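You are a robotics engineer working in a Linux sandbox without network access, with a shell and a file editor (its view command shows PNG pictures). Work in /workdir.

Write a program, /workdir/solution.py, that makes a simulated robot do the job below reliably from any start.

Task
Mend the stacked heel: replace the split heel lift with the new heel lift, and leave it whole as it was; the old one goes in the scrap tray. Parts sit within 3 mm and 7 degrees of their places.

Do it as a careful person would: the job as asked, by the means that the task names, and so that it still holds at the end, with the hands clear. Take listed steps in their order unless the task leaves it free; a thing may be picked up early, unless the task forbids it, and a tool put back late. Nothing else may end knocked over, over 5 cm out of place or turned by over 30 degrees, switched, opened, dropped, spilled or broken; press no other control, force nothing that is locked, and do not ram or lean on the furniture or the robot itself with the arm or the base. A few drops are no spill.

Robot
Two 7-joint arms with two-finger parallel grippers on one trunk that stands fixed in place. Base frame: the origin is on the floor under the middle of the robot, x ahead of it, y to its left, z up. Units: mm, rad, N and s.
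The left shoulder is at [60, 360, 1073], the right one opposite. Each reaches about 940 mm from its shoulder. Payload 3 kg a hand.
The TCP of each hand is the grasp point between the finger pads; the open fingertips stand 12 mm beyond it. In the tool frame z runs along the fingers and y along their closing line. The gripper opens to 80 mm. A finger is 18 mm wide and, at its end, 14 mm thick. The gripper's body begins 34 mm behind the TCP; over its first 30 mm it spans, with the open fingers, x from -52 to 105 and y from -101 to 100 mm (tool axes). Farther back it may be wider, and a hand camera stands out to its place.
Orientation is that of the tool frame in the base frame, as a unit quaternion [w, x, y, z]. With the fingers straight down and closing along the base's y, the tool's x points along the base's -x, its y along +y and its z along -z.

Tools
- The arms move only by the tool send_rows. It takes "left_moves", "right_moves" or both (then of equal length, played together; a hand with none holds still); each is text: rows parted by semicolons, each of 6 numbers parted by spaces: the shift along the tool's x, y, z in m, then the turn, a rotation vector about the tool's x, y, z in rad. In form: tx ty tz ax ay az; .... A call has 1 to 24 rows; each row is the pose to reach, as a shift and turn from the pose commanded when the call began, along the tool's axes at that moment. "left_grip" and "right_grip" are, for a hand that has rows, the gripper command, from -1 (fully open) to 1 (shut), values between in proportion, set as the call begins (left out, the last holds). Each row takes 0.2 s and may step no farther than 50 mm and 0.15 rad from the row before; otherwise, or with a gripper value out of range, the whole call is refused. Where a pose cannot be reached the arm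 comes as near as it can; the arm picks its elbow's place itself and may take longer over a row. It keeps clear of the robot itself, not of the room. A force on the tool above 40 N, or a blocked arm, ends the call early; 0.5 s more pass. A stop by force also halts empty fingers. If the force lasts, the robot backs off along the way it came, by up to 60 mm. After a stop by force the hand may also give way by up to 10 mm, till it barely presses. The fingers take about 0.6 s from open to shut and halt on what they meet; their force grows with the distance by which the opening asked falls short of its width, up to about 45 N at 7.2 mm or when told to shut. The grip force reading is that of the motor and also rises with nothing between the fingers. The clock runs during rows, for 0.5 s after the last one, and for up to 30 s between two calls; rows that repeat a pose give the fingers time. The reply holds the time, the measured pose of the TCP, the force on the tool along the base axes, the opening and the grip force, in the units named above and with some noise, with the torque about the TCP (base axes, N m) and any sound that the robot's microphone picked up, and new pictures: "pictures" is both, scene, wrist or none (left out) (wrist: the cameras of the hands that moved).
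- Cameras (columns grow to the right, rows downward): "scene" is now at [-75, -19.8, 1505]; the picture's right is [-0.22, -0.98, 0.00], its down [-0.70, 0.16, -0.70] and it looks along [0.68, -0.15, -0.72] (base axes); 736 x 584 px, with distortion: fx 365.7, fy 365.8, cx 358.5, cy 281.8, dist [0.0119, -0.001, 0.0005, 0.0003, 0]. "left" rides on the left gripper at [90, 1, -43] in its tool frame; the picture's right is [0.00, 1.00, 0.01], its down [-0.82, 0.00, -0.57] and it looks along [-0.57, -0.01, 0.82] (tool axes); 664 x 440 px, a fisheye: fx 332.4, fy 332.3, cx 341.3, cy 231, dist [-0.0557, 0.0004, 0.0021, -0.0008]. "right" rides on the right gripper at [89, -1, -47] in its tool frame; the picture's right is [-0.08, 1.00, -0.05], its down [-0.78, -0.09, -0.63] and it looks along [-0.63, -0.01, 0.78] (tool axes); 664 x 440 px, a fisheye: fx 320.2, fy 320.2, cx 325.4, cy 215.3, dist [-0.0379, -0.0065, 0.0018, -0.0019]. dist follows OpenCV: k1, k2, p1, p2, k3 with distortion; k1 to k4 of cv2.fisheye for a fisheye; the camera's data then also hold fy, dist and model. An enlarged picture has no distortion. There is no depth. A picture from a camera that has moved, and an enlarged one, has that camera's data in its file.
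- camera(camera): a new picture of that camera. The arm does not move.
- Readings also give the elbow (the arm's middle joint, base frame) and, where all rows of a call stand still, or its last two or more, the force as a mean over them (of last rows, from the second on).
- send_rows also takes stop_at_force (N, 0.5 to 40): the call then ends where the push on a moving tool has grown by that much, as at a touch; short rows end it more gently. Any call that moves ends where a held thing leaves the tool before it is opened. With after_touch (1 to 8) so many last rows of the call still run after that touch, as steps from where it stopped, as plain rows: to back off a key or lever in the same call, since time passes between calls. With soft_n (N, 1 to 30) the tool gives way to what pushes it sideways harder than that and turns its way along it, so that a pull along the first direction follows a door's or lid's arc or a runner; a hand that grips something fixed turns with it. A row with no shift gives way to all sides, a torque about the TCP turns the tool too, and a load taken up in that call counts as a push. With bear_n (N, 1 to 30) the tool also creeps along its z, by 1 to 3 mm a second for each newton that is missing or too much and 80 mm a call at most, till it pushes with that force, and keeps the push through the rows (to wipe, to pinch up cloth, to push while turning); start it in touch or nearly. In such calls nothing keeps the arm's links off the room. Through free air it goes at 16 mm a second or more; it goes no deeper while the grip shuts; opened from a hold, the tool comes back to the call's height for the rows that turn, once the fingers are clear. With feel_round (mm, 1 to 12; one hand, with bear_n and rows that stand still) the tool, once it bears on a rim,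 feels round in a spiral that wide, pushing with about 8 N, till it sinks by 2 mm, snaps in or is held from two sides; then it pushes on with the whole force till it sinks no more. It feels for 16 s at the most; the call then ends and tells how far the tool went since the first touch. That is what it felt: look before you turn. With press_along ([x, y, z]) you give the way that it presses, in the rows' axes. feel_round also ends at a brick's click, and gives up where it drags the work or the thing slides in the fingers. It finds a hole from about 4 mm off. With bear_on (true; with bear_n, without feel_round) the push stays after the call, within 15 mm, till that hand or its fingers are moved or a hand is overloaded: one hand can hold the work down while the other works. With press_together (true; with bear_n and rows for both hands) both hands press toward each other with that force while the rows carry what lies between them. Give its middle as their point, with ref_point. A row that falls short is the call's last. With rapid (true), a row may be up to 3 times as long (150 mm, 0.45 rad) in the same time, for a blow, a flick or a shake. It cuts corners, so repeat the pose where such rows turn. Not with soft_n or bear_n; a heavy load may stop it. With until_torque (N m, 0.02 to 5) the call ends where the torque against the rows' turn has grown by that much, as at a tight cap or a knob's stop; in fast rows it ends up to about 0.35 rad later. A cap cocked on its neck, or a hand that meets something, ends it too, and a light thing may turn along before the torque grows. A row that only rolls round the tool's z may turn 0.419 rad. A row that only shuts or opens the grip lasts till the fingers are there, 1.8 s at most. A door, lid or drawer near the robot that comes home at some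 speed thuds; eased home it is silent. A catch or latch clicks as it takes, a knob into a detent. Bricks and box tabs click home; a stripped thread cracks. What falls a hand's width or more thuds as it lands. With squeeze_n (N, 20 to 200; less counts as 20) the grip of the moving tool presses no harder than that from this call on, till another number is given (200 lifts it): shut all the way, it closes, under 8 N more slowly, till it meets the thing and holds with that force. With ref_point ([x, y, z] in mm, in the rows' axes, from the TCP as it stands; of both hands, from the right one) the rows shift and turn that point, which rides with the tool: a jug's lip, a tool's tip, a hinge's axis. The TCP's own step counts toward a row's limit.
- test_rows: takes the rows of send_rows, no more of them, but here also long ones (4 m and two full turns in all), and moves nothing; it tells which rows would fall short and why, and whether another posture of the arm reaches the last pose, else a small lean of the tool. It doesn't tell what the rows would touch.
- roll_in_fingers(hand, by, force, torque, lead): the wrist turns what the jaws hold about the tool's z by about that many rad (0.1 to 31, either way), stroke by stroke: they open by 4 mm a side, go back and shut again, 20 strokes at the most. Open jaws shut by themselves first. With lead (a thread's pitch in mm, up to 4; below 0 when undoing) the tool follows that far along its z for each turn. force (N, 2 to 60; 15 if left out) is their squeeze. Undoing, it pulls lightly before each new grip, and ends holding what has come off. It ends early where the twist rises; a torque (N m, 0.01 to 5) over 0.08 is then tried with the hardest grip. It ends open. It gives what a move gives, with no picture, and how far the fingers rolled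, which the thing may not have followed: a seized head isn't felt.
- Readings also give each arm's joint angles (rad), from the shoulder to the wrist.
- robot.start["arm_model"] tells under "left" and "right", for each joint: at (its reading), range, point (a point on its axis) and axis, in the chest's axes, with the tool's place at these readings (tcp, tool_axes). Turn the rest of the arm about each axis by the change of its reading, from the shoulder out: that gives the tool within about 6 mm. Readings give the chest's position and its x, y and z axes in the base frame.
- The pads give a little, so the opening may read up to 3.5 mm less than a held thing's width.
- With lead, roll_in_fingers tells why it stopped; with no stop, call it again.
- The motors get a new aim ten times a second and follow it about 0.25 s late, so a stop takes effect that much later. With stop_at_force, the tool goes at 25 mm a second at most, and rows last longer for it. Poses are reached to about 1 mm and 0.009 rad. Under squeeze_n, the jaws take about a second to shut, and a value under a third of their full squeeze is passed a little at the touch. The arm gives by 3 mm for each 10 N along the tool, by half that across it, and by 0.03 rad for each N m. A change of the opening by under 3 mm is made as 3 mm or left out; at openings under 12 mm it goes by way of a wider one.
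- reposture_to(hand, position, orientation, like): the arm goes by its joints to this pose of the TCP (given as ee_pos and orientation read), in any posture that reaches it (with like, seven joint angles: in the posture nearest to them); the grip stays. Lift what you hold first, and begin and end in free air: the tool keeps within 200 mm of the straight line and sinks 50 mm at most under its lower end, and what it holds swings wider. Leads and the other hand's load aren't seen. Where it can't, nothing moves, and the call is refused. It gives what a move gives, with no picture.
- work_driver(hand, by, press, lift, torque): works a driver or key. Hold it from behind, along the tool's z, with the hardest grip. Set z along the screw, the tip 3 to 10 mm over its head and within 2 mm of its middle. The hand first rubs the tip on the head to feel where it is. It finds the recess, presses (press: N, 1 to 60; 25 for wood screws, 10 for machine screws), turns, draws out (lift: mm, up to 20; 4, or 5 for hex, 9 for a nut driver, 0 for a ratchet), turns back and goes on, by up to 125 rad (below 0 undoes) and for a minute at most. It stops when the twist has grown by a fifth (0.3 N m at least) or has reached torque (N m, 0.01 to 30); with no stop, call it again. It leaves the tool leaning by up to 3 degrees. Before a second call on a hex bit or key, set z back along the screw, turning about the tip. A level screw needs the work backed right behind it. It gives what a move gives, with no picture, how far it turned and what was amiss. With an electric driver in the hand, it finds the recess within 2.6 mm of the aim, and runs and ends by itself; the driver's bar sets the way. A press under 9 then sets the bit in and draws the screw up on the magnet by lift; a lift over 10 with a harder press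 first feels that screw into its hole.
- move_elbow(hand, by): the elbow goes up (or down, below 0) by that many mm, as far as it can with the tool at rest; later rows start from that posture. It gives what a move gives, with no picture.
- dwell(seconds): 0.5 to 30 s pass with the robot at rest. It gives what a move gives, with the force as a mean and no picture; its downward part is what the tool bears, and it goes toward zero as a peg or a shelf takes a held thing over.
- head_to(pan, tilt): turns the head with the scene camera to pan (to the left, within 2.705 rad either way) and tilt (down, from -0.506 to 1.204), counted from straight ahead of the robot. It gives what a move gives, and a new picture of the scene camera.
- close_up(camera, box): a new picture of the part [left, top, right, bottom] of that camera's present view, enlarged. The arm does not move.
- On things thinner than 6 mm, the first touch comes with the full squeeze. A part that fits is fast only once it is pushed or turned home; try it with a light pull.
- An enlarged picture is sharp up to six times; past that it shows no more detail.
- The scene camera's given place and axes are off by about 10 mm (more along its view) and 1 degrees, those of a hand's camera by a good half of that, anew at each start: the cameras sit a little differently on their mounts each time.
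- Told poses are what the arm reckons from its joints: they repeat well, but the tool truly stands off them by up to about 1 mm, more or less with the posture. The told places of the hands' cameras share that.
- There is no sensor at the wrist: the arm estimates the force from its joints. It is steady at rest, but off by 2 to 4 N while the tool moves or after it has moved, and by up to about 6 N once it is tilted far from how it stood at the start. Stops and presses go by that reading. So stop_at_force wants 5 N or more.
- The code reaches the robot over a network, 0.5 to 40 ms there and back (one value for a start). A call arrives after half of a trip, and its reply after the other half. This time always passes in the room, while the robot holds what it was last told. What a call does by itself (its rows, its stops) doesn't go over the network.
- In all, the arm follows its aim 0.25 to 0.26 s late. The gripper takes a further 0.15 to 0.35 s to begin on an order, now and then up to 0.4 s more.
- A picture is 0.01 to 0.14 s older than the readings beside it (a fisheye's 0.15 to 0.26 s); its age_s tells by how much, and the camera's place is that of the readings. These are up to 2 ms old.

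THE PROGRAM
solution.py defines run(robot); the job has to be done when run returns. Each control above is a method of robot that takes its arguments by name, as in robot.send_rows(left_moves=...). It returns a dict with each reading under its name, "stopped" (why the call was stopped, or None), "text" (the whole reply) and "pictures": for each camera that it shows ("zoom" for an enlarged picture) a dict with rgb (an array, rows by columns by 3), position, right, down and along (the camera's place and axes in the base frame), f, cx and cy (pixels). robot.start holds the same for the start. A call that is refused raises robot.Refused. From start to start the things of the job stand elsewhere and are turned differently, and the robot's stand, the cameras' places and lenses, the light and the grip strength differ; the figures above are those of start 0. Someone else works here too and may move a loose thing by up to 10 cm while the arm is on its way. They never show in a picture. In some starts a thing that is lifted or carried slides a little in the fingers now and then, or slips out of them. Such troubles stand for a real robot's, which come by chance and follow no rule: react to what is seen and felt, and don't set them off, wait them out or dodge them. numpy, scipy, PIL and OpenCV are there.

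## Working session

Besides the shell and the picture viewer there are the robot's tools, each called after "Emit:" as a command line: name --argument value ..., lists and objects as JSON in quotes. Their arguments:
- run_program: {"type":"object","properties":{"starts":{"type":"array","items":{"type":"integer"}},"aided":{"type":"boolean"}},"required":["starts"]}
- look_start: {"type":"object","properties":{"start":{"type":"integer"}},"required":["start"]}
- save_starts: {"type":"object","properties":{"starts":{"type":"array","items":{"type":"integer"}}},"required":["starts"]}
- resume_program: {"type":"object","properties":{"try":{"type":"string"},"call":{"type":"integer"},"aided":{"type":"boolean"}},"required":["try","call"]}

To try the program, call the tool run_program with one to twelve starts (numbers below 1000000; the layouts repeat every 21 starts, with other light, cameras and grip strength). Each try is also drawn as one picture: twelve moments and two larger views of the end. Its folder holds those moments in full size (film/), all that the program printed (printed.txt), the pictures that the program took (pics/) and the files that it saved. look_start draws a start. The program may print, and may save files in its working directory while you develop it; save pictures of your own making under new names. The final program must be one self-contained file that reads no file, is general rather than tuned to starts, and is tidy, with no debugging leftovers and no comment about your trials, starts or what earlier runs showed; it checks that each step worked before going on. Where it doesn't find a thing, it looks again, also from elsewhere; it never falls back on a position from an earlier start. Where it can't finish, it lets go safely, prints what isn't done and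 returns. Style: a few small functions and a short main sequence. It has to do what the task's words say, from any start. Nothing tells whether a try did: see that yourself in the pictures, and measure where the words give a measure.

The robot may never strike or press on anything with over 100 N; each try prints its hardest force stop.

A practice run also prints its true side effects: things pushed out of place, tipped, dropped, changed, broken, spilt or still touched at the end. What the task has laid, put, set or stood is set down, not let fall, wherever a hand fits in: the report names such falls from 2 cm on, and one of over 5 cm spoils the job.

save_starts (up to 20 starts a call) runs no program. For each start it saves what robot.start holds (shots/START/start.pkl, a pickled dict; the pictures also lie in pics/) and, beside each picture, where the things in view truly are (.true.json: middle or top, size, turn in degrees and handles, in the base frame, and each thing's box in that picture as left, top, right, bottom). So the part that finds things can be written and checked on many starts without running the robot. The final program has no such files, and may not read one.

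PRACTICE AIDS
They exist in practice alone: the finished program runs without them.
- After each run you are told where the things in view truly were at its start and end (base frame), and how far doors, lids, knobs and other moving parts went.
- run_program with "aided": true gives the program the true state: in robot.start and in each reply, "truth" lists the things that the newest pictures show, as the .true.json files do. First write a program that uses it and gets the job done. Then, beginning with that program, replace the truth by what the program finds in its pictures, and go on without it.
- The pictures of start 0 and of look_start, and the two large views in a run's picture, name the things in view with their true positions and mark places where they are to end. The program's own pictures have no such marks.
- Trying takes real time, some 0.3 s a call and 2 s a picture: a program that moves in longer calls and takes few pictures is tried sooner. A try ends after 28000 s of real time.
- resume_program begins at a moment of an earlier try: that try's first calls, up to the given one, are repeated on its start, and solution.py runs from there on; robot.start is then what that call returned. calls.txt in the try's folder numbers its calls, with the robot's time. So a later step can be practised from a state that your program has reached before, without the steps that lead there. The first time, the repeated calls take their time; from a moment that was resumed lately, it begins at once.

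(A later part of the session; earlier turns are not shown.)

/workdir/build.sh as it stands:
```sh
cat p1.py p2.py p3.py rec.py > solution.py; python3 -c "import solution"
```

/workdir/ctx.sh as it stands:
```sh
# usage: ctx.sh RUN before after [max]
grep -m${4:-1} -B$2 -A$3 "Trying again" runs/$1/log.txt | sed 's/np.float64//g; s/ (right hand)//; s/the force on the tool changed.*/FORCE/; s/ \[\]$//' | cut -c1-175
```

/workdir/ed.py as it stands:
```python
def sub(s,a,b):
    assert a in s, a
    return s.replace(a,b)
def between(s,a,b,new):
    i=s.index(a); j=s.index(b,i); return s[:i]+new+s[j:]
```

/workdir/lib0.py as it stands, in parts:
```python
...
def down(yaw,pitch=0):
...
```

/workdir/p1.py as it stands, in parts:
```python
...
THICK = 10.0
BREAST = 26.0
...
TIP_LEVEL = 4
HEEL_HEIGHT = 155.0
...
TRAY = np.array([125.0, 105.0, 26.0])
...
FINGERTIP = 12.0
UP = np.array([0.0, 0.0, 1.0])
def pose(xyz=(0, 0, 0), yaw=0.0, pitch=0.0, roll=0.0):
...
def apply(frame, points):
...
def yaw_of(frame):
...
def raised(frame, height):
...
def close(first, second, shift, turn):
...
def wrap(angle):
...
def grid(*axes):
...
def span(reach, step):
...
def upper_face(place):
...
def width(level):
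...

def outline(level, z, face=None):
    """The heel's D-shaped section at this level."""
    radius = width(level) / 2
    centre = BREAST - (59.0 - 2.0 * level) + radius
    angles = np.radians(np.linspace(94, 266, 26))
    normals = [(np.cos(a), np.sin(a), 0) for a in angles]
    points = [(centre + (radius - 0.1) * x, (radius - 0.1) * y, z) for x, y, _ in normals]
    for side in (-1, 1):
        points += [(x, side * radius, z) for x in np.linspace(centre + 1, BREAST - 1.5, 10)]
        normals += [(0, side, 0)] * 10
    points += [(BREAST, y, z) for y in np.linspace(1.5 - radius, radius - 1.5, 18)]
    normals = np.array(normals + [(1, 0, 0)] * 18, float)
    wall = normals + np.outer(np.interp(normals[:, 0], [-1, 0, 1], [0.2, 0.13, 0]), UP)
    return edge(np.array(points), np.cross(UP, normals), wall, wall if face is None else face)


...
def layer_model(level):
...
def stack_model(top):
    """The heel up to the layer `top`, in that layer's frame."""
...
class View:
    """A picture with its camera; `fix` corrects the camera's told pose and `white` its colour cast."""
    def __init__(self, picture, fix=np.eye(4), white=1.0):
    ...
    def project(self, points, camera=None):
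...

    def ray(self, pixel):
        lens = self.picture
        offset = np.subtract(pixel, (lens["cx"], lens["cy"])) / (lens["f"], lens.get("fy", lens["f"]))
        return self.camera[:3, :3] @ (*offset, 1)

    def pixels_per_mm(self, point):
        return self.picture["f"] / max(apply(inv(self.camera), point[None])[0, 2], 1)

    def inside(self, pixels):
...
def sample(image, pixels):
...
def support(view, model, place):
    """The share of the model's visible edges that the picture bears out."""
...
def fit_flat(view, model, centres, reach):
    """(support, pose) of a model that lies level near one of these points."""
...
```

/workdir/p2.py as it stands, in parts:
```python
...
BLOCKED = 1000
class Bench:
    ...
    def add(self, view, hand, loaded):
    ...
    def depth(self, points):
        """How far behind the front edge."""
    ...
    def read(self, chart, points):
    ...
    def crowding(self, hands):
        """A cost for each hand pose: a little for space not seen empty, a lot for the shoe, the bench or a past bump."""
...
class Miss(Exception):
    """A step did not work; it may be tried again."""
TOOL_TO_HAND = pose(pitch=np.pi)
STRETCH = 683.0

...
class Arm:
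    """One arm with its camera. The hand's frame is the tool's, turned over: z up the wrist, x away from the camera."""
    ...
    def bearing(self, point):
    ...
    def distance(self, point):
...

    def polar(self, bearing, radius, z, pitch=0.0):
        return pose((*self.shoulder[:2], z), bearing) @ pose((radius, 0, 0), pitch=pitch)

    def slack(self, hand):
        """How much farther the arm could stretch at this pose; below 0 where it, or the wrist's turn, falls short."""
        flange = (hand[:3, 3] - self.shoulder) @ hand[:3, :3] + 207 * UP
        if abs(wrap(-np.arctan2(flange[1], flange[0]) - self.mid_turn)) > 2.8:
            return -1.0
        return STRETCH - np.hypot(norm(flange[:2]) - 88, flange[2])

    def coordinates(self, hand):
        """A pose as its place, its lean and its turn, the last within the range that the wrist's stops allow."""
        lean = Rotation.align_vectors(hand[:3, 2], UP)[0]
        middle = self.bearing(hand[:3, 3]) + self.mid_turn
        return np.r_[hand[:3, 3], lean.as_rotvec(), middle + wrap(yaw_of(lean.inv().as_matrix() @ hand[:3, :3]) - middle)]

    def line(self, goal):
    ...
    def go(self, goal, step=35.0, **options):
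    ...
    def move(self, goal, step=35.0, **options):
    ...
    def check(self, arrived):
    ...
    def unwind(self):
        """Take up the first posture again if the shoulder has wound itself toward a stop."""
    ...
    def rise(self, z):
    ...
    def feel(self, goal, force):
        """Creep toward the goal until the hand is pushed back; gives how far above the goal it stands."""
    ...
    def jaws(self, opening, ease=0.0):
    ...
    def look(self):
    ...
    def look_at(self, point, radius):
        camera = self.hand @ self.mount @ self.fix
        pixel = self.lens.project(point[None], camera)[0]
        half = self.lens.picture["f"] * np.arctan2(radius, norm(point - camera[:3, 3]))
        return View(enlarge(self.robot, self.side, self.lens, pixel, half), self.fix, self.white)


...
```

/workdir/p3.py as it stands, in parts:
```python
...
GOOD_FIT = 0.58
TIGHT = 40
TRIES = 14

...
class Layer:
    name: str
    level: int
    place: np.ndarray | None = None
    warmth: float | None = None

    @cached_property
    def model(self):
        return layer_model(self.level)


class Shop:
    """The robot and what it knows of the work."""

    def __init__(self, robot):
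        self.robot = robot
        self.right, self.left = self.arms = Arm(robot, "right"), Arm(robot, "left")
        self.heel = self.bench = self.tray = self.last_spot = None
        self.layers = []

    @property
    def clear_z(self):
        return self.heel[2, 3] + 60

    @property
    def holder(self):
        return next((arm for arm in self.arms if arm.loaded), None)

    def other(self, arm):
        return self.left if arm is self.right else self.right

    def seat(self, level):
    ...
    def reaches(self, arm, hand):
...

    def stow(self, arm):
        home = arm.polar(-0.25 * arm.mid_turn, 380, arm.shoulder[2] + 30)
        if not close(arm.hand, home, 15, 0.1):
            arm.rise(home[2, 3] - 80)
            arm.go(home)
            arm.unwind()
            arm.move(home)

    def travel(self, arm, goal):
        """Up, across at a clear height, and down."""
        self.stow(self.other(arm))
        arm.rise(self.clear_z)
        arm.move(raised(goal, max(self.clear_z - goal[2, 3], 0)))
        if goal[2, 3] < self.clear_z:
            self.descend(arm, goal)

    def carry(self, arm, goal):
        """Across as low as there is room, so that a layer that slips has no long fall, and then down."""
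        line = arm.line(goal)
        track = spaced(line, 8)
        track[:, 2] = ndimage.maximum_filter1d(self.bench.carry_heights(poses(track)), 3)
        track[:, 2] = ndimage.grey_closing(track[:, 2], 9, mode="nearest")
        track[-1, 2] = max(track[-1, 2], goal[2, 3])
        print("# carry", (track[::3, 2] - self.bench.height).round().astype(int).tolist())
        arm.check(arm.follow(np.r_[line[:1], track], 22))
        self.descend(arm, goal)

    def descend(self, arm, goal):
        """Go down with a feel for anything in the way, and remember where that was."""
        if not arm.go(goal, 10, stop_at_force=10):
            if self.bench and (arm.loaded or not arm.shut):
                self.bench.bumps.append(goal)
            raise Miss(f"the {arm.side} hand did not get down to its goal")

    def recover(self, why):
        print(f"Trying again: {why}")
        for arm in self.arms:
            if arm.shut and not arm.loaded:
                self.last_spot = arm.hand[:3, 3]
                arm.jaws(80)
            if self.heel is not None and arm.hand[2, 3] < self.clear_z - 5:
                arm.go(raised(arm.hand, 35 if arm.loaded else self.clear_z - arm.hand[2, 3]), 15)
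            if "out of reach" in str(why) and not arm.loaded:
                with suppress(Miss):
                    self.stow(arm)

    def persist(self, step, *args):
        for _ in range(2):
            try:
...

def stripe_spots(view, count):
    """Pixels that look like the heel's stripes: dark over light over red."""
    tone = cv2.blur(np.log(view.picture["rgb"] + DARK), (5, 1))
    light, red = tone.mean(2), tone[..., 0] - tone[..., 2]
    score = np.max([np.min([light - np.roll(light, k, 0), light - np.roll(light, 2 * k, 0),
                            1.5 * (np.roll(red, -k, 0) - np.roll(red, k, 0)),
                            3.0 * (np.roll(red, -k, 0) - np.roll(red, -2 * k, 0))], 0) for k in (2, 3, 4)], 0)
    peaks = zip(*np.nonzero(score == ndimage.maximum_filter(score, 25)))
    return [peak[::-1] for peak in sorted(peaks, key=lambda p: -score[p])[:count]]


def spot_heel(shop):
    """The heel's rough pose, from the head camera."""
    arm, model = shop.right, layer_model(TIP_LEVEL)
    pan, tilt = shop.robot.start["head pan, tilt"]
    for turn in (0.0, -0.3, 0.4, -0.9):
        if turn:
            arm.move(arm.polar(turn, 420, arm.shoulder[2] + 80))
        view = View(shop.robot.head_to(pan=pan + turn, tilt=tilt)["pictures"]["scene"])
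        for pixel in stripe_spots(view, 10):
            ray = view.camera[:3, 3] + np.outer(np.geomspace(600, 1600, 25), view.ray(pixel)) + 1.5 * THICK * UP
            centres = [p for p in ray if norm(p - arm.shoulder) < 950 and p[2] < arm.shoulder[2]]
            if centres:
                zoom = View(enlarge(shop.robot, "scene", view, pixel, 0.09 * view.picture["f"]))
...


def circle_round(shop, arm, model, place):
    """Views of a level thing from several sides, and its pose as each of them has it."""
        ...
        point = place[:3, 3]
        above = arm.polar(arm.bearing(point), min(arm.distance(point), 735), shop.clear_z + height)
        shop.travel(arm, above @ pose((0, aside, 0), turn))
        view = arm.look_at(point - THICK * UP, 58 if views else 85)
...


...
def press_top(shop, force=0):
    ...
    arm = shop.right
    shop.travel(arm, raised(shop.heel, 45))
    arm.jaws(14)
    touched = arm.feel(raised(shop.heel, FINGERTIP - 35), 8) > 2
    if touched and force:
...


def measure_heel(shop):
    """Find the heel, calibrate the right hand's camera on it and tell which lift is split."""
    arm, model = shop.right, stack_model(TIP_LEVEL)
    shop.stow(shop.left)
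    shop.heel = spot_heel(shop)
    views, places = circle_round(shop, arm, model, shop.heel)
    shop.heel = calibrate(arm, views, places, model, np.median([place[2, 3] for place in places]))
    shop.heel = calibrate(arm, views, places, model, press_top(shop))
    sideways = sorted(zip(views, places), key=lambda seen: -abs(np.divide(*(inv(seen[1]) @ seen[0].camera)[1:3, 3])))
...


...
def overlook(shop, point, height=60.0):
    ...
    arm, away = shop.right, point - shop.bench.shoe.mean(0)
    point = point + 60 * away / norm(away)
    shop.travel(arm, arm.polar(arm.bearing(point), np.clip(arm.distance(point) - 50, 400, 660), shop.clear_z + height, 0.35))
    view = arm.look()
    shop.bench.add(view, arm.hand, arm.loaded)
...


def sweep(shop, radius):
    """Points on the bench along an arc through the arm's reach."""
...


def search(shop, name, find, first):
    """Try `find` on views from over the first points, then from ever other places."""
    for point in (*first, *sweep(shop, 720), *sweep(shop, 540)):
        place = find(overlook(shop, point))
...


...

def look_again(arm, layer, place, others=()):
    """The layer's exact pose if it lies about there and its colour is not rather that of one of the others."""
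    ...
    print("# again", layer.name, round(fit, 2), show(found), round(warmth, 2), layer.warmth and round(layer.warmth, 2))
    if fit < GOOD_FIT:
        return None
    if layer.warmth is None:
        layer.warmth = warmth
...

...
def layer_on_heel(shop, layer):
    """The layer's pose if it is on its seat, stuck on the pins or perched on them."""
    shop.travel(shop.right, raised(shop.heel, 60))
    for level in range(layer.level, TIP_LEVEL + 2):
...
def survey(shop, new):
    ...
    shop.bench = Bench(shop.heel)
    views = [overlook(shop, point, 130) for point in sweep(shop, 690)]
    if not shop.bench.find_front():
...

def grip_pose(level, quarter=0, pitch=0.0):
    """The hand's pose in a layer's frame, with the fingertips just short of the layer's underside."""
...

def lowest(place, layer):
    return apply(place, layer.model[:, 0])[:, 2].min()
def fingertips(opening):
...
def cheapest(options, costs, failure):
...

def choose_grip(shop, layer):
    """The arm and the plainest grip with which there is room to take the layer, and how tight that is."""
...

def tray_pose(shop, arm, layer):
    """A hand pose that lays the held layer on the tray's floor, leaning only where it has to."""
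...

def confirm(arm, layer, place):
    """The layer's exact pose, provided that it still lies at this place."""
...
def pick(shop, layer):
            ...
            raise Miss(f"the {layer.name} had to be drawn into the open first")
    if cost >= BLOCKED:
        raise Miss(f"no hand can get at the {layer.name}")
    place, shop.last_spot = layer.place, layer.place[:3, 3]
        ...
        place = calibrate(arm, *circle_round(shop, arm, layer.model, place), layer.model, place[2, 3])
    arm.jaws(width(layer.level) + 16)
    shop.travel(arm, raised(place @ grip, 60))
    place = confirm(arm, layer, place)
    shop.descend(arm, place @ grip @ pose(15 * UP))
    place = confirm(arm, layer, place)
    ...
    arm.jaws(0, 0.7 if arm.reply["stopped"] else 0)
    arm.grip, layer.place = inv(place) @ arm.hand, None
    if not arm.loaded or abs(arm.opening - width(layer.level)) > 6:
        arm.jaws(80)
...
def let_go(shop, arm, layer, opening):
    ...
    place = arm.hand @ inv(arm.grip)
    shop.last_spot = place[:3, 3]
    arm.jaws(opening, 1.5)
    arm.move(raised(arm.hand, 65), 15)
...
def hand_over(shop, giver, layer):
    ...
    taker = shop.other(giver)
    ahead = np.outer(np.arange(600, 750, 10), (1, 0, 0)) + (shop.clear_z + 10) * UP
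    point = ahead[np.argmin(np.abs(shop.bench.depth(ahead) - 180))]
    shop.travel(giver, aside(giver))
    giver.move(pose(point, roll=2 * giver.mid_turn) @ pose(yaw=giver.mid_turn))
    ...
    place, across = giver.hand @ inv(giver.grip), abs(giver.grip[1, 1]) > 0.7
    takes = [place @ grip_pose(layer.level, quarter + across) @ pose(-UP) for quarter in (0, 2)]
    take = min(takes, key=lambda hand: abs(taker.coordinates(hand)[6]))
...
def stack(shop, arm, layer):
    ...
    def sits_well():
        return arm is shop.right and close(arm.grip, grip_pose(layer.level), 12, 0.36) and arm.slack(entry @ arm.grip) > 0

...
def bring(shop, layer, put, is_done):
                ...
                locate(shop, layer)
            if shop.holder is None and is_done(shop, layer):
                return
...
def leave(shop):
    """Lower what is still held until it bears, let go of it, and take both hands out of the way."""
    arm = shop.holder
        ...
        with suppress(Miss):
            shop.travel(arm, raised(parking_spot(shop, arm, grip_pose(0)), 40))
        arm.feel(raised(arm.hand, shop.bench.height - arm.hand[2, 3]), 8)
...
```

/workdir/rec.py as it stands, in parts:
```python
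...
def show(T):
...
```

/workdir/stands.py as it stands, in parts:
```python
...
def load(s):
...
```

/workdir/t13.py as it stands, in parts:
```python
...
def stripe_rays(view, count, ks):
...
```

```bash
cd /workdir && sed -n 319,425p runs/021_start21/log.txt | grep "Trying\|# grip\|# again\|fits" | sed 's/np.float64//g' | cut -c1-130; sed -n 352,356p runs/021_start21/log.txt | cut -c1-60
```

```text
Trying again: the right hand did not arrive (stopped in row 10 (right hand): the held thing left the tool; the commanded pose is n
#   fits [(0.37), (0.24), (0.24)]
# again lift 4 0.37 [642.6 -101.7 836.3 | -22.8 0.0 0.0] 0.0 0.06
#   fits [(0.26), (0.25), (0.28)]
# again lift 4 0.28 [642.4 -117.2 844.0 | -29.2 -15.8 -160.6] -0.0 0.06
#   fits [(0.38), (0.38), (0.3)]
# again lift 4 0.38 [653.0 -88.3 813.6 | -25.6 -2.7 43.3] -0.0 0.06
#   fits [(0.48), (0.46), (0.47)]
# again lift 4 0.48 [615.1 -178.8 712.1 | -51.9 0.0 0.0] -0.0 0.06
#   fits [(0.31), (0.32), (0.29)]
# again lift 4 0.32 [623.0 -406.6 860.8 | 54.2 3.7 10.5] -0.04 0.06
#   fits [(0.29), (0.41), (0.24)]
# again lift 4 0.41 [636.0 -125.6 864.4 | -35.0 -14.0 40.6] -0.0 0.06
#   fits [(0.51), (0.57), (0.35)]
# again lift 4 0.57 [716.0 -271.4 864.6 | -91.5 2.4 0.8] 0.26 0.06
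#   fits [(0.43), (0.3), (0.35)]
# again lift 4 0.43 [657.6 -149.1 820.5 | -22.9 0.0 0.0] 0.0 0.06
#   fits [(0.47), (0.34), (0.3)]
# again lift 4 0.47 [615.1 -179.9 721.0 | -51.7 0.0 0.0] -0.0 0.06
#   fits [(0.4), (0.33), (0.3)]
# again lift 4 0.4 [655.8 -149.8 821.5 | -23.3 0.0 0.0] 0.0 0.06
#   fits [(0.3), (0.34), (0.28)]
# again lift 4 0.34 [651.4 -209.7 863.6 | -28.0 -9.7 9.5] -0.0 0.06
#   fits [(0.31), (0.78)]
# again lift 4 0.78 [719.5 -298.3 839.4 | -71.5 -22.9 -13.9] 0.03 0.06
# grip 83.0 right [3.0 -0.0 5.7 | 0.0 25.8 0.0]
#   fits [(0.73), (0.66), (0.53)]
# again lift 4 0.73 [719.9 -297.3 839.9 | -71.9 -23.0 -13.7] 0.04 0.06
#   fits [(0.57), (0.49), (0.5)]
# again lift 4 0.57 [719.8 -297.4 839.5 | -72.0 -23.0 -13.7] 0.07 0.06
Trying again: the lift 4 does not lie as expected
#   fits [(0.6), (0.32), (0.34)]
# again lift 4 0.6 [722.5 -243.5 852.9 | -89.7 0.0 0.0] 0.36 0.06
#   fits [(0.25), (0.26), (0.27)]
# again lift 4 0.27 [721.6 -243.9 859.1 | -73.3 -40.8 152.9] 0.35 0.06
#   fits [(0.25), (0.27), (0.22)]
# again lift 4 0.27 [722.4 -253.8 873.2 | -91.2 -31.6 -0.9] 0.04 0.06
#   fits [(0.34), (0.3), (0.3)]
# again lift 4 0.34 [642.1 -97.0 835.4 | -22.9 0.0 0.0] 0.0 0.06
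#   fits [(0.23), (0.25), (0.27)]
# again lift 4 0.27 [640.8 -115.2 846.9 | -29.1 -17.4 -162.1] -0.0 0.06
#   fits [(0.51), (0.45), (0.48)]
# again lift 4 0.51 [614.1 -181.8 720.8 | -51.9 0.0 0.0] -0.0 0.06
#   fits [(0.36), (0.37), (0.35)]
# again lift 4 0.37 [652.3 -86.0 814.2 | -25.2 -1.6 44.6] -0.0 0.06
#   fits [(0.43), (0.4), (0.27)]
# again lift 4 0.43 [627.3 -132.8 878.7 | -23.0 0.0 0.0] -0.0 0.06
#   fits [(0.35), (0.81)]
# again lift 4 0.81 [719.2 -298.6 839.4 | -71.6 -22.8 -13.8] 0.03 0.06
# grip 83.0 right [3.0 0.0 5.7 | -0.0 25.8 0.0]
#   fits [(0.71), (0.64), (0.55)]
# again lift 4 0.71 [720.0 -297.1 839.7 | -71.9 -22.9 -13.7] 0.04 0.06
#   fits [(0.55), (0.48), (0.52)]
# again lift 4 0.55 [719.8 -297.4 839.1 | -72.0 -22.9 -13.6] 0.08 0.06
Trying again: the lift 4 does not lie as expected
#   fits [(0.59), (0.31), (0.32)]
# again lift 4 0.59 [722.4 -243.1 853.1 | -89.7 0.0 0.0] 0.36 0.06
#   fits [(0.25), (0.25), (0.26)]
# again lift 4 0.26 [724.2 -243.2 857.1 | -102.1 -19.0 -148.8] 0.35 0.06
#   fits [(0.26), (0.39), (0.29)]
# again lift 4 0.39 [721.6 -253.6 872.2 | -89.0 -40.5 3.9] 0.05 0.06
#   fits [(0.35), (0.26), (0.26)]
# again lift 4 0.35 [642.2 -97.0 835.6 | -22.9 0.0 0.0] 0.0 0.06
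#   fits [(0.35), (0.24), (0.29)]
# again lift 4 0.35 [638.1 -110.0 850.7 | -22.8 0.0 0.0] 0.0 0.06
#   fits [(0.49), (0.44), (0.47)]
# again lift 4 0.49 [614.3 -181.9 720.4 | -51.9 0.0 0.0] 0.0 0.06
#   fits [(0.38), (0.38), (0.33)]
# again lift 4 0.38 [653.3 -83.5 815.5 | -23.0 0.0 0.0] -0.0 0.06
#   fits [(0.45), (0.38), (0.35)]
# again lift 4 0.45 [627.2 -133.0 878.9 | -22.9 0.0 0.0] -0.0 0.06
#   fits [(0.32), (0.81)]
# again lift 4 0.81 [719.5 -298.8 839.4 | -71.6 -22.8 -13.8] 0.03 0.06
# grip 83.0 right [3.0 0.0 5.7 | -0.0 25.8 0.0]
#   fits [(0.71), (0.66), (0.55)]
# again lift 4 0.71 [720.1 -297.3 839.7 | -71.9 -22.9 -13.7] 0.04 0.06
#   fits [(0.58), (0.51), (0.5)]
# again lift 4 0.58 [719.5 -297.2 839.2 | -72.0 -22.9 -13.7] 0.08 0.06
# grip 83.0 right [3.0 -0.0 5.7 | 0.0 25.8 0.0]
# right 616.4 [707.3 -225.6 984.9 | 11.6 19.9 -0.3] -> [707.
# right 619.7 [721.0 -298.5 925.6 | -77.5 2.2 -12.8] -> [720
# right 621.2 [721.0 -298.5 905.6 | -77.5 2.2 -12.8] -> [721
#   fits [np.float64(0.73), np.float64(0.66), np.float64(0.5
```

```bash
cd /workdir && python3 - <<'E'
import pickle,numpy as np
log=pickle.load(open('runs/021_start30/log.pkl','rb'))
p=[r['pictures']['scene'] for _,_,_,r in log if 'scene' in r['pictures']][-1]
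def hit(u,v,z):
    u=(u-68)/504*736; v=(v-600)/400*584
    d=np.array(p['along'])+np.array(p['right'])*(u-p['cx'])/p['f']+np.array(p['down'])*(v-p['cy'])/p['f']
    return (np.array(p['position'])+d*(z-p['position'][2])/d[2]).round()
print('dummy base',hit(393,863,0),'wall',hit(330,822,0),'platform front',hit(330,880,740))
E
python3 - <<'E'
import os; os.chdir('/workdir')
from ed import *
s=open('p1.py').read()
s=between(s,"    def ray(self, pixel):","    def pixels_per_mm","")
open('p1.py','w').write(s)

s=open('p2.py').read()
s=sub(s,"STRETCH = 683.0","FOLDED, STRETCHED = 218.0, 683.0")
s=between(s,"    def slack(self, hand):","    def coordinates",'''    def slack(self, hand):
        """How far within the arm's reach this pose lies; below 0 where the arm or the wrist's turn falls short."""
        flange = (hand[:3, 3] - self.shoulder) @ hand[:3, :3] + 207 * UP
        turn = np.arctan2(flange[1], flange[0])
        if abs(wrap(turn + self.mid_turn)) > 2.8:
            return -1.0
        wrist = hand[:3, :3] @ (flange - (88 * np.cos(turn), 88 * np.sin(turn), 0))
        return min(STRETCHED - norm(wrist), norm(wrist[:2]) - FOLDED)

''')
s=s[:s.index("        half = self.lens.picture")]+'''        half = min(self.lens.picture["f"] * np.arctan2(radius, norm(point - camera[:3, 3])), self.lens.size.min() / 2)
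        pixel = np.clip(pixel, half, self.lens.size - half)
        reply = self.robot.close_up(camera=self.side, box=[int(v) for v in (*(pixel - half), *(pixel + half))])
        return View(reply["pictures"]["zoom"], self.fix, self.white)
'''
s=sub(s,'''    def polar(self, bearing, radius, z, pitch=0.0):
        return pose((*self.shoulder[:2], z), bearing) @ pose((radius, 0, 0), pitch=pitch)
''','''    def polar(self, bearing, radius, z):
        return pose((*self.shoulder[:2], z), bearing) @ pose((radius, 0, 0))

    def toward(self, point, z, short=0.0, farthest=735.0):
        """An easy pose at this height that faces the point, over it or short of it."""
        return self.polar(self.bearing(point), np.clip(self.distance(point) - short, 320, farthest), z)
''')
open('p2.py','w').write(s)

s=open('p3.py').read()
s=sub(s,"    warmth: float | None = None\n","    warmth: float | None = None\n    laid: bool = False\n")
s=between(s,"    def __init__(self, robot):\n        self.robot = robot\n        self.right","    @property\n    def clear_z",'''    def __init__(self, robot):
        head = robot.start["pictures"]["scene"]
        self.last_spot = np.add(head["position"], np.multiply(head["along"], 1050))
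        self.arms = [Arm(robot, "right"), Arm(robot, "left")]
        self.main = self.style = self.heel = self.bench = self.tray = None
        self.layers = []

''')
s=sub(s,"        return self.left if arm is self.right else self.right\n",'''        return next(other for other in self.arms if other is not arm)

    def nearest_arms(self, point):
        return sorted(self.arms, key=lambda arm: arm.distance(point))

    def plain_grip(self, level):
        return grip_pose(level, *self.style)

    def over_heel(self, height):
        return self.heel @ pose(height * UP, yaw_of(self.plain_grip(TIP_LEVEL)))

    def within_tray(self, points):
        """How far inside the middle of the tray's wall these points lie, seen from above."""
        return (TRAY[:2] / 2 - 1.5 - np.abs(apply(inv(self.tray), points)[..., :2])).min(-1)
''')
s=sub(s,'''        arm.move(raised(goal, max(self.clear_z - goal[2, 3], 0)))
        if goal[2, 3] < self.clear_z:''','''        self.attempt(arm, raised(goal, max(self.clear_z - goal[2, 3], 0)), 35)
        if goal[2, 3] < self.clear_z:''')
s=between(s,"    def descend(self, arm, goal):","    def recover",'''    def descend(self, arm, goal):
        self.attempt(arm, goal, 10, stop_at_force=10)

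    def attempt(self, arm, goal, step, **options):
        """Move to the goal; one that can't be reached is remembered, to be avoided next time."""
        arrived = arm.go(goal, step, **options)
        if not arrived and self.bench and (arm.loaded or not arm.shut):
            self.bench.bumps.append(goal)
        arm.check(arrived)

''')
s=between(s,"def stripe_spots","def circle_round",'''def stripe_rays(view, count):
    """Directions in which the view shows stripes like the heel's: dark over light over red."""
    headings, dips = np.meshgrid(np.arctan2(*view.camera[1::-1, 2]) + span(1.2, 0.003), np.arange(0.2, 1.3, 0.003))
    rays = np.dstack([np.cos(headings) * np.cos(dips), np.sin(headings) * np.cos(dips), -np.sin(dips)])
    pixels = view.project(view.camera[:3, 3] + rays)
    tone = cv2.blur(sample(view.tone, pixels), (5, 1))
    light, red = tone.mean(2), tone[..., 0] - tone[..., 2]
    score = 0
    for k in (2, 3, 4, 5, 7):
        signs = [light - np.roll(light, k, 0), light - np.roll(light, 2 * k, 0),
                 1.5 * (np.roll(red, -k, 0) - np.roll(red, k, 0)), 3 * (np.roll(red, -k, 0) - np.roll(red, -2 * k, 0))]
        score = np.maximum(score, cv2.blur(np.min(signs, 0), (2 * k, 1)) * view.inside(pixels))
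    peaks = (score > 0) & (score == ndimage.maximum_filter(score, 45))
    return rays[peaks][np.argsort(-score[peaks])[:count]]


def spot_heel(shop):
    """The heel's rough pose; the search begins where the head looks."""
    for arm, aside in product(shop.nearest_arms(shop.last_spot), (0.0, -0.4, 0.4, -0.9, 0.9)):
        radius = np.clip(arm.distance(shop.last_spot) - 200, 330, 480 - 100 * abs(aside))
        shop.stow(shop.other(arm))
        arm.move(arm.polar(arm.bearing(shop.last_spot) + aside, radius, arm.shoulder[2] + 30))
        view = arm.look()
        for ray in stripe_rays(view, 5):
            centres = view.camera[:3, 3] + np.outer(np.geomspace(200, 750, 28), ray)
            zoom = arm.look_at(centres[14], 85)
            fit, place = fit_flat(zoom, layer_model(TIP_LEVEL), centres + 1.5 * THICK * UP, 50)
            print("# spot", ray.round(2), round(fit, 2), show(place), support(zoom, stack_model(TIP_LEVEL), place))
            if fit > GOOD_FIT and support(zoom, stack_model(TIP_LEVEL), place) > GOOD_FIT:
                return place
    raise Miss("the heel was not found")


def choose_arm(shop):
    """The arm that works at the heel, and its style of grip: if it can, with the camera away from the sole."""
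    for arm, style in product(shop.nearest_arms(shop.heel[:3, 3]), ((0, 0.0), (2, 0.15))):
        if shop.reaches(arm, shop.seat(1) @ grip_pose(1, *style)):
            return arm, style
    raise Miss("the heel is out of reach")


''')
s=sub(s,'''        above = arm.polar(arm.bearing(point), min(arm.distance(point), 735), shop.clear_z + height)
        shop.travel(arm, above @ pose((0, aside, 0), turn))''','''        shop.travel(arm, arm.toward(point, shop.clear_z + height) @ pose((0, aside, 0), turn))''')
s=sub(s,"shop.travel(arm, raised(shop.heel, 45))","shop.travel(arm, shop.over_heel(45))")
s=sub(s,"arm.feel(raised(shop.heel, FINGERTIP - 35), 8)","arm.feel(shop.over_heel(FINGERTIP - 35), 8)")
s=sub(s,'''    arm, model = shop.right, stack_model(TIP_LEVEL)
    shop.stow(shop.left)
    shop.heel = spot_heel(shop)
''','''    shop.heel = spot_heel(shop)
    shop.main, shop.style = choose_arm(shop)
    arm, model = shop.main, stack_model(TIP_LEVEL)
''')
s=sub(s,"calibrate the right hand's camera","calibrate the working hand's camera")
s=sub(s,'''    point = point + 60 * away / norm(away)
    shop.travel(arm, arm.polar(arm.bearing(point), np.clip(arm.distance(point) - 50, 400, 660), shop.clear_z + height, 0.35))
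''','''    shop.travel(arm, arm.toward(point + 60 * away / norm(away), shop.clear_z + height, 50, 660) @ pose(pitch=0.35))
''')
s=between(s,"def sweep(shop, radius):","def search",'''def sweep(shop, nearer=0.0):
    """A row of points along the bench to both sides of the shoe, or that much nearer to the robot."""
    row = apply(shop.heel, grid(span(400, 200), [0], [-HEEL_HEIGHT]))
    return [shop.main.toward(point, point[2], nearer, 720 - nearer)[:3, 3] for point in row]


''')
s=sub(s,"*sweep(shop, 720), *sweep(shop, 540)","*sweep(shop), *sweep(shop, 170)")
s=sub(s,"sweep(shop, 690)","sweep(shop)")
s=sub(s,"def look_again(arm, layer, place, others=()):","def look_again(arm, layer, place, others=(), enough=GOOD_FIT):")
s=sub(s,"    if fit < GOOD_FIT:\n        return None\n    if layer.warmth","    if fit < enough:\n        return None\n    if layer.warmth")
s=sub(s,"shop.travel(shop.right, raised(shop.heel, 60))","shop.travel(shop.right, shop.over_heel(60))")
s=between(s,"def grip_pose(level","def lowest",'''def grip_pose(level, quarter, pitch):
    """The hand's pose in a layer's frame, with the fingertips just short of the layer's underside."""
    x = BREAST - length(level) / 2 if quarter % 2 else 3.0
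    return pose((x, 0, FINGERTIP * np.cos(pitch) + 9 * abs(np.sin(pitch)) - THICK + 1.0), quarter * np.pi / 2, pitch)


def breadth(layer, grip):
    """The layer's size between the jaws."""
    return width(layer.level) if abs(grip[1, 1]) > 0.7 else length(layer.level)


''')
s=between(s,"def choose_grip","def tray_pose",'''def snags(shop, layer, tips):
    """A cost for fingertips that would land on the tray's wall, on another layer or on anything else."""
    side = np.sign(shop.within_tray(layer.place[None, :3, 3]))
    blocked = (side * shop.within_tray(tips) < 3) & (tips[..., 2] < shop.tray[2, 3] + 3)
    for other in shop.layers:
        if other is not layer and other.place is not None:
            blocked |= (norm(tips[..., :2] - other.place[:2, 3], axis=-1) < 32) & (tips[..., 2] < other.place[2, 3] - 2)
    return 300 * blocked.any(-1) + 2 * shop.bench.read(~shop.bench.bare, tips).sum(-1)


def choose_grip(shop, layer):
    """The arm and the plainest grip with which there is room to take the layer, and how tight that is."""
    if close(layer.place, shop.seat(layer.level), 5, 0.1):
        return 0, shop.main, shop.plain_grip(layer.level)
    face, options = upper_face(layer.place), [(2 * BLOCKED, None, None)]
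    floor = min(shop.bench.height, lowest(layer.place, layer))
    for arm, quarter, pitch in product(shop.arms, range(4), (0, -0.15, 0.15, -0.3, 0.3, 0.45, 0.6)):
        grip = grip_pose(layer.level, quarter, pitch)
        tips = fingertips(breadth(layer, grip) + JAW_PLAY)
        short = max(floor + 1.5 - apply(face @ grip, tips)[:, 2].min(), 0)
        hand = face @ grip @ pose(short * UP)
        if shop.reaches(arm, hand) and short < 6:
            cost = (0, 14, 6, 14)[quarter - shop.style[0]] + 30 * abs(pitch - shop.style[1]) + 8 * short
            cost += 20 * (arm is not shop.main) + shop.bench.crowding([hand])[0] + snags(shop, layer, apply(hand, tips))
            options.append((cost, arm, inv(layer.place) @ hand))
    return min(options, key=lambda option: option[0])


def way_out(shop, layer):
    """A short shift that takes the layer to the middle of the tray that it lies in, or else toward open bench."""
    bench, point = shop.bench, layer.place[:3, 3]
    if shop.within_tray(point[None])[0] > 0:
        return pose((*(shop.tray[:2, 3] - point[:2]), 0))
    shifts = np.array([(70 * np.cos(a), 70 * np.sin(a), 0) for a in np.radians(np.arange(0, 360, 15))])
    ways = point + shifts[:, None] * np.array([0.6, 0.8, 1.0, 1.3])[:, None]
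    return pose(shifts[np.argmax(bench.read(bench.room(), ways).sum(1) - 0.1 * np.abs(bench.depth(ways) - 120).sum(1))])


def choose_drag(shop, layer):
    """How tight it is to draw the layer along under one open fingertip or two nearly shut ones, and how to do so."""
    face, shift, drags, costs = upper_face(layer.place), way_out(shop, layer), [None], [2 * BLOCKED]
    for side, opening in ((-1, 80), (0, 14), (1, 80)):
        starts = np.array([pose(touch, yaw, pitch, -0.1 * side) @ pose((-9 * np.sign(pitch), -47 * side, FINGERTIP))
                           for touch in apply(face, grid((-18, 0, 16), span(14, 14), [0]) if side else np.zeros((1, 3)))
                           for yaw, pitch in grid(np.radians(np.arange(0, 360, 15)), (0, -0.3, 0.35, 0.7))])
        cramp = [shop.bench.crowding(hands) + snags(shop, layer, apply(hands, fingertips(opening))) // 300 * 300
                 for hands in (starts, shift @ starts)]
        for start, cost in zip(starts, np.max(cramp, 0)):
            if shop.reaches(shop.main, start) and shop.main.slack(shift @ start) > 0:
                tip = apply(inv(face) @ start, np.array([(0, 47 * side, -FINGERTIP)]))[0]
                drags.append((start, shift, opening))
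                costs.append(cost + 10 * abs(start[2, 0]) + norm(tip[:2]) / 3 + 2 * abs(side))
    return min(costs), drags[np.argmin(costs)]


def parking_spot(shop, arm, grip):
    """A pose for the held layer on bare bench, where the working hand can take it with the plain grip."""
    bench, main, plain = shop.bench, shop.main, shop.plain_grip(0)
    room, points = bench.room()[::5, ::5], bench.points[::5, ::5]
    for other in shop.layers:
        if other.place is not None:
            room = np.minimum(room, norm(points[..., :2] - other.place[:2, 3], axis=2) - 35)
    spots, costs, now, later = [], [], arm.coordinates(arm.hand)[6], main.coordinates(shop.heel @ plain)[6]
    for (point, free), yaw in product(zip(points[room > 48], room[room > 48]), np.arange(8) * np.pi / 4):
        spot = pose(point + THICK * UP, yaw_of(shop.heel) + yaw)
        slack = min(main.slack(spot @ plain), arm.slack(spot @ grip))
        if slack > 15:
            turn = abs(arm.coordinates(spot @ grip)[6] - now) + abs(main.coordinates(spot @ plain)[6] - later)
            spots.append(spot)
            costs.append(norm(point[:2] - shop.heel[:2, 3]) / 40 + turn + 10 * ((inv(shop.heel) @ spot)[0, 3] > 0)
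                         + max(60 - free, 0) / 3 + max(140 - bench.depth(point), 0) / 8 + max(60 - slack, 0) / 20)
    if spots:
        costs = costs + bench.crowding(spots @ plain) + bench.crowding(spots @ grip)
    return cheapest(spots, costs, "there is no free spot on the bench")


''')
s=between(s,"def confirm(arm","    if cost >= BLOCKED:\n        raise Miss(f\"no hand",'''def confirm(arm, layer, place, enough=GOOD_FIT):
    """The layer's exact pose, provided that it still lies at this place."""
    layer.place = look_again(arm, layer, place, enough=enough)
    if layer.place is None or not close(layer.place, place, 15, 0.15):
        raise Miss(f"the {layer.name} does not lie as expected")
    return layer.place


def drag_out(shop, layer, start, shift, opening):
    arm, shop.last_spot, layer.place = shop.main, (shift @ layer.place)[:3, 3], None
    arm.jaws(opening)
    shop.travel(arm, raised(start, 12))
    arm.feel(raised(start, -8), 6)
    arm.go(shift @ raised(arm.hand, -2.5), 4, stop_at_force=18)
    arm.rise(shop.clear_z)
    arm.jaws(80)


def pick(shop, layer):
    """Take the layer from its place; gives the arm that holds it."""
    cost, arm, grip = choose_grip(shop, layer)
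    print("# grip", round(cost, 1), arm and arm.side, arm and show(grip))
    if cost > TIGHT and layer.place[2, 3] < shop.bench.height + 2 * THICK:
        drag_cost, drag = choose_drag(shop, layer)
        print("# drag", round(drag_cost, 1), drag and (show(drag[0]), show(drag[1]), drag[2]))
        if drag_cost + TIGHT < min(cost, BLOCKED):
            drag_out(shop, layer, *drag)
            raise Miss(f"the {layer.name} had to be drawn into the open first")
''')
s=sub(s,"arm.jaws(width(layer.level) + 16)","arm.jaws(breadth(layer, grip) + JAW_PLAY)")
s=sub(s,"    place = confirm(arm, layer, place)\n    if close(place, shop.seat","    place = confirm(arm, layer, place, 0.48)\n    if close(place, shop.seat")
s=sub(s,"arm.grip, layer.place = inv(place) @ arm.hand, None","arm.grip, layer.place, layer.laid = inv(place) @ arm.hand, None, False")
s=sub(s,"abs(arm.opening - width(layer.level)) > 6","abs(arm.opening - breadth(layer, grip)) > 6")
s=sub(s,"    shop.last_spot = place[:3, 3]\n    arm.jaws(opening, 1.5)","    shop.last_spot, layer.laid = place[:3, 3], True\n    arm.jaws(opening, 1.5)")
s=sub(s,"close(arm.grip, grip_pose(layer.level), 12, 0.36)","close(arm.grip, shop.plain_grip(layer.level), 12, 0.36)")
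s=sub(s,"grip_pose(layer.level, quarter + across)","grip_pose(layer.level, quarter + across, 0)")
s=sub(s,"if shop.holder is None and is_done(shop, layer):","if layer.laid and is_done(shop, layer):")
s=sub(s,"parking_spot(shop, arm, grip_pose(0))","parking_spot(shop, arm, np.eye(4))")
s=sub(s,"TIGHT = 40\n","JAW_PLAY = 10.0\nTIGHT = 40\n")
s=s.replace("shop.right","shop.main")
open('p3.py','w').write(s)
s=open('p1.py').read()
s=sub(s,"def outline(level","def length(level):\n    return 59.0 - 2.0 * level\n\n\ndef outline(level")
s=sub(s,"BREAST - (59.0 - 2.0 * level) + radius","BREAST - length(level) + radius")
open('p1.py','w').write(s)
E
grep -n "shop.left\|shop.robot\|grip_pose(" p3.py | cut -c1-140; sh build.sh
```

```text
dummy base [ 711. -277.    0.] wall [988. 262.   0.] platform front [213.  89. 740.]
49:        return grip_pose(level, *self.style)
160:        if shop.reaches(arm, shop.seat(1) @ grip_pose(1, *style)):
367:def grip_pose(level, quarter, pitch):
410:        grip = grip_pose(layer.level, quarter, pitch)
577:    takes = [place @ grip_pose(layer.level, quarter + across, 0) @ pose(-UP) for quarter in (0, 2)]
```

```bash
cd /workdir && python3 - <<'E'
from ed import *
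s=open('p3.py').read()
s=between(s,"    def stow(self, arm):","        arm.rise(self.clear_z)",'''    def stow(self, arm):
        home = arm.polar(-0.25 * arm.mid_turn, 370, arm.shoulder[2] + 30)
        if not close(arm.hand, home, 15, 0.1):
            arm.rise(home[2, 3] - 80)
            arm.go(home, stop_at_force=18)
            arm.unwind()

    def make_room(self, arm, goal):
        if norm(self.other(arm).hand[:2, 3] - goal[:2, 3]) < 450:
            self.stow(self.other(arm))

    def travel(self, arm, goal):
        """Up, across at a clear height, and down."""
        self.make_room(arm, goal)
''')
s=sub(s,"        line = arm.line(goal)\n","        self.make_room(arm, goal)\n        line = arm.line(goal)\n")
s=sub(s,'''        shop.stow(shop.other(arm))
        arm.move(arm.polar(arm.bearing(shop.last_spot) + aside, radius, arm.shoulder[2] + 30))
''','''        lookout = arm.polar(arm.bearing(shop.last_spot) + aside, radius, arm.shoulder[2] + 30)
        shop.make_room(arm, lookout)
        arm.move(lookout)
''')
s=between(s,"    ahead = np.outer(np.arange(600","    shop.travel(giver, aside",'''    points = [np.array((x, y, shop.clear_z + 40)) for x, y in ((730, 0), (620, 220), (620, -220))]
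    point = max(points, key=shop.bench.depth)
''')
s=sub(s,'''        with suppress(Miss):
            shop.stow(arm)


#''','''        with suppress(Miss):
            arm.rise(arm.shoulder[2] - 60)


#''')
s=sub(s,"let go of it, and take both hands out of the way.","let go of it, and lift both hands clear.")
open('p3.py','w').write(s)
E
sh build.sh
```

```text
(no output)
```

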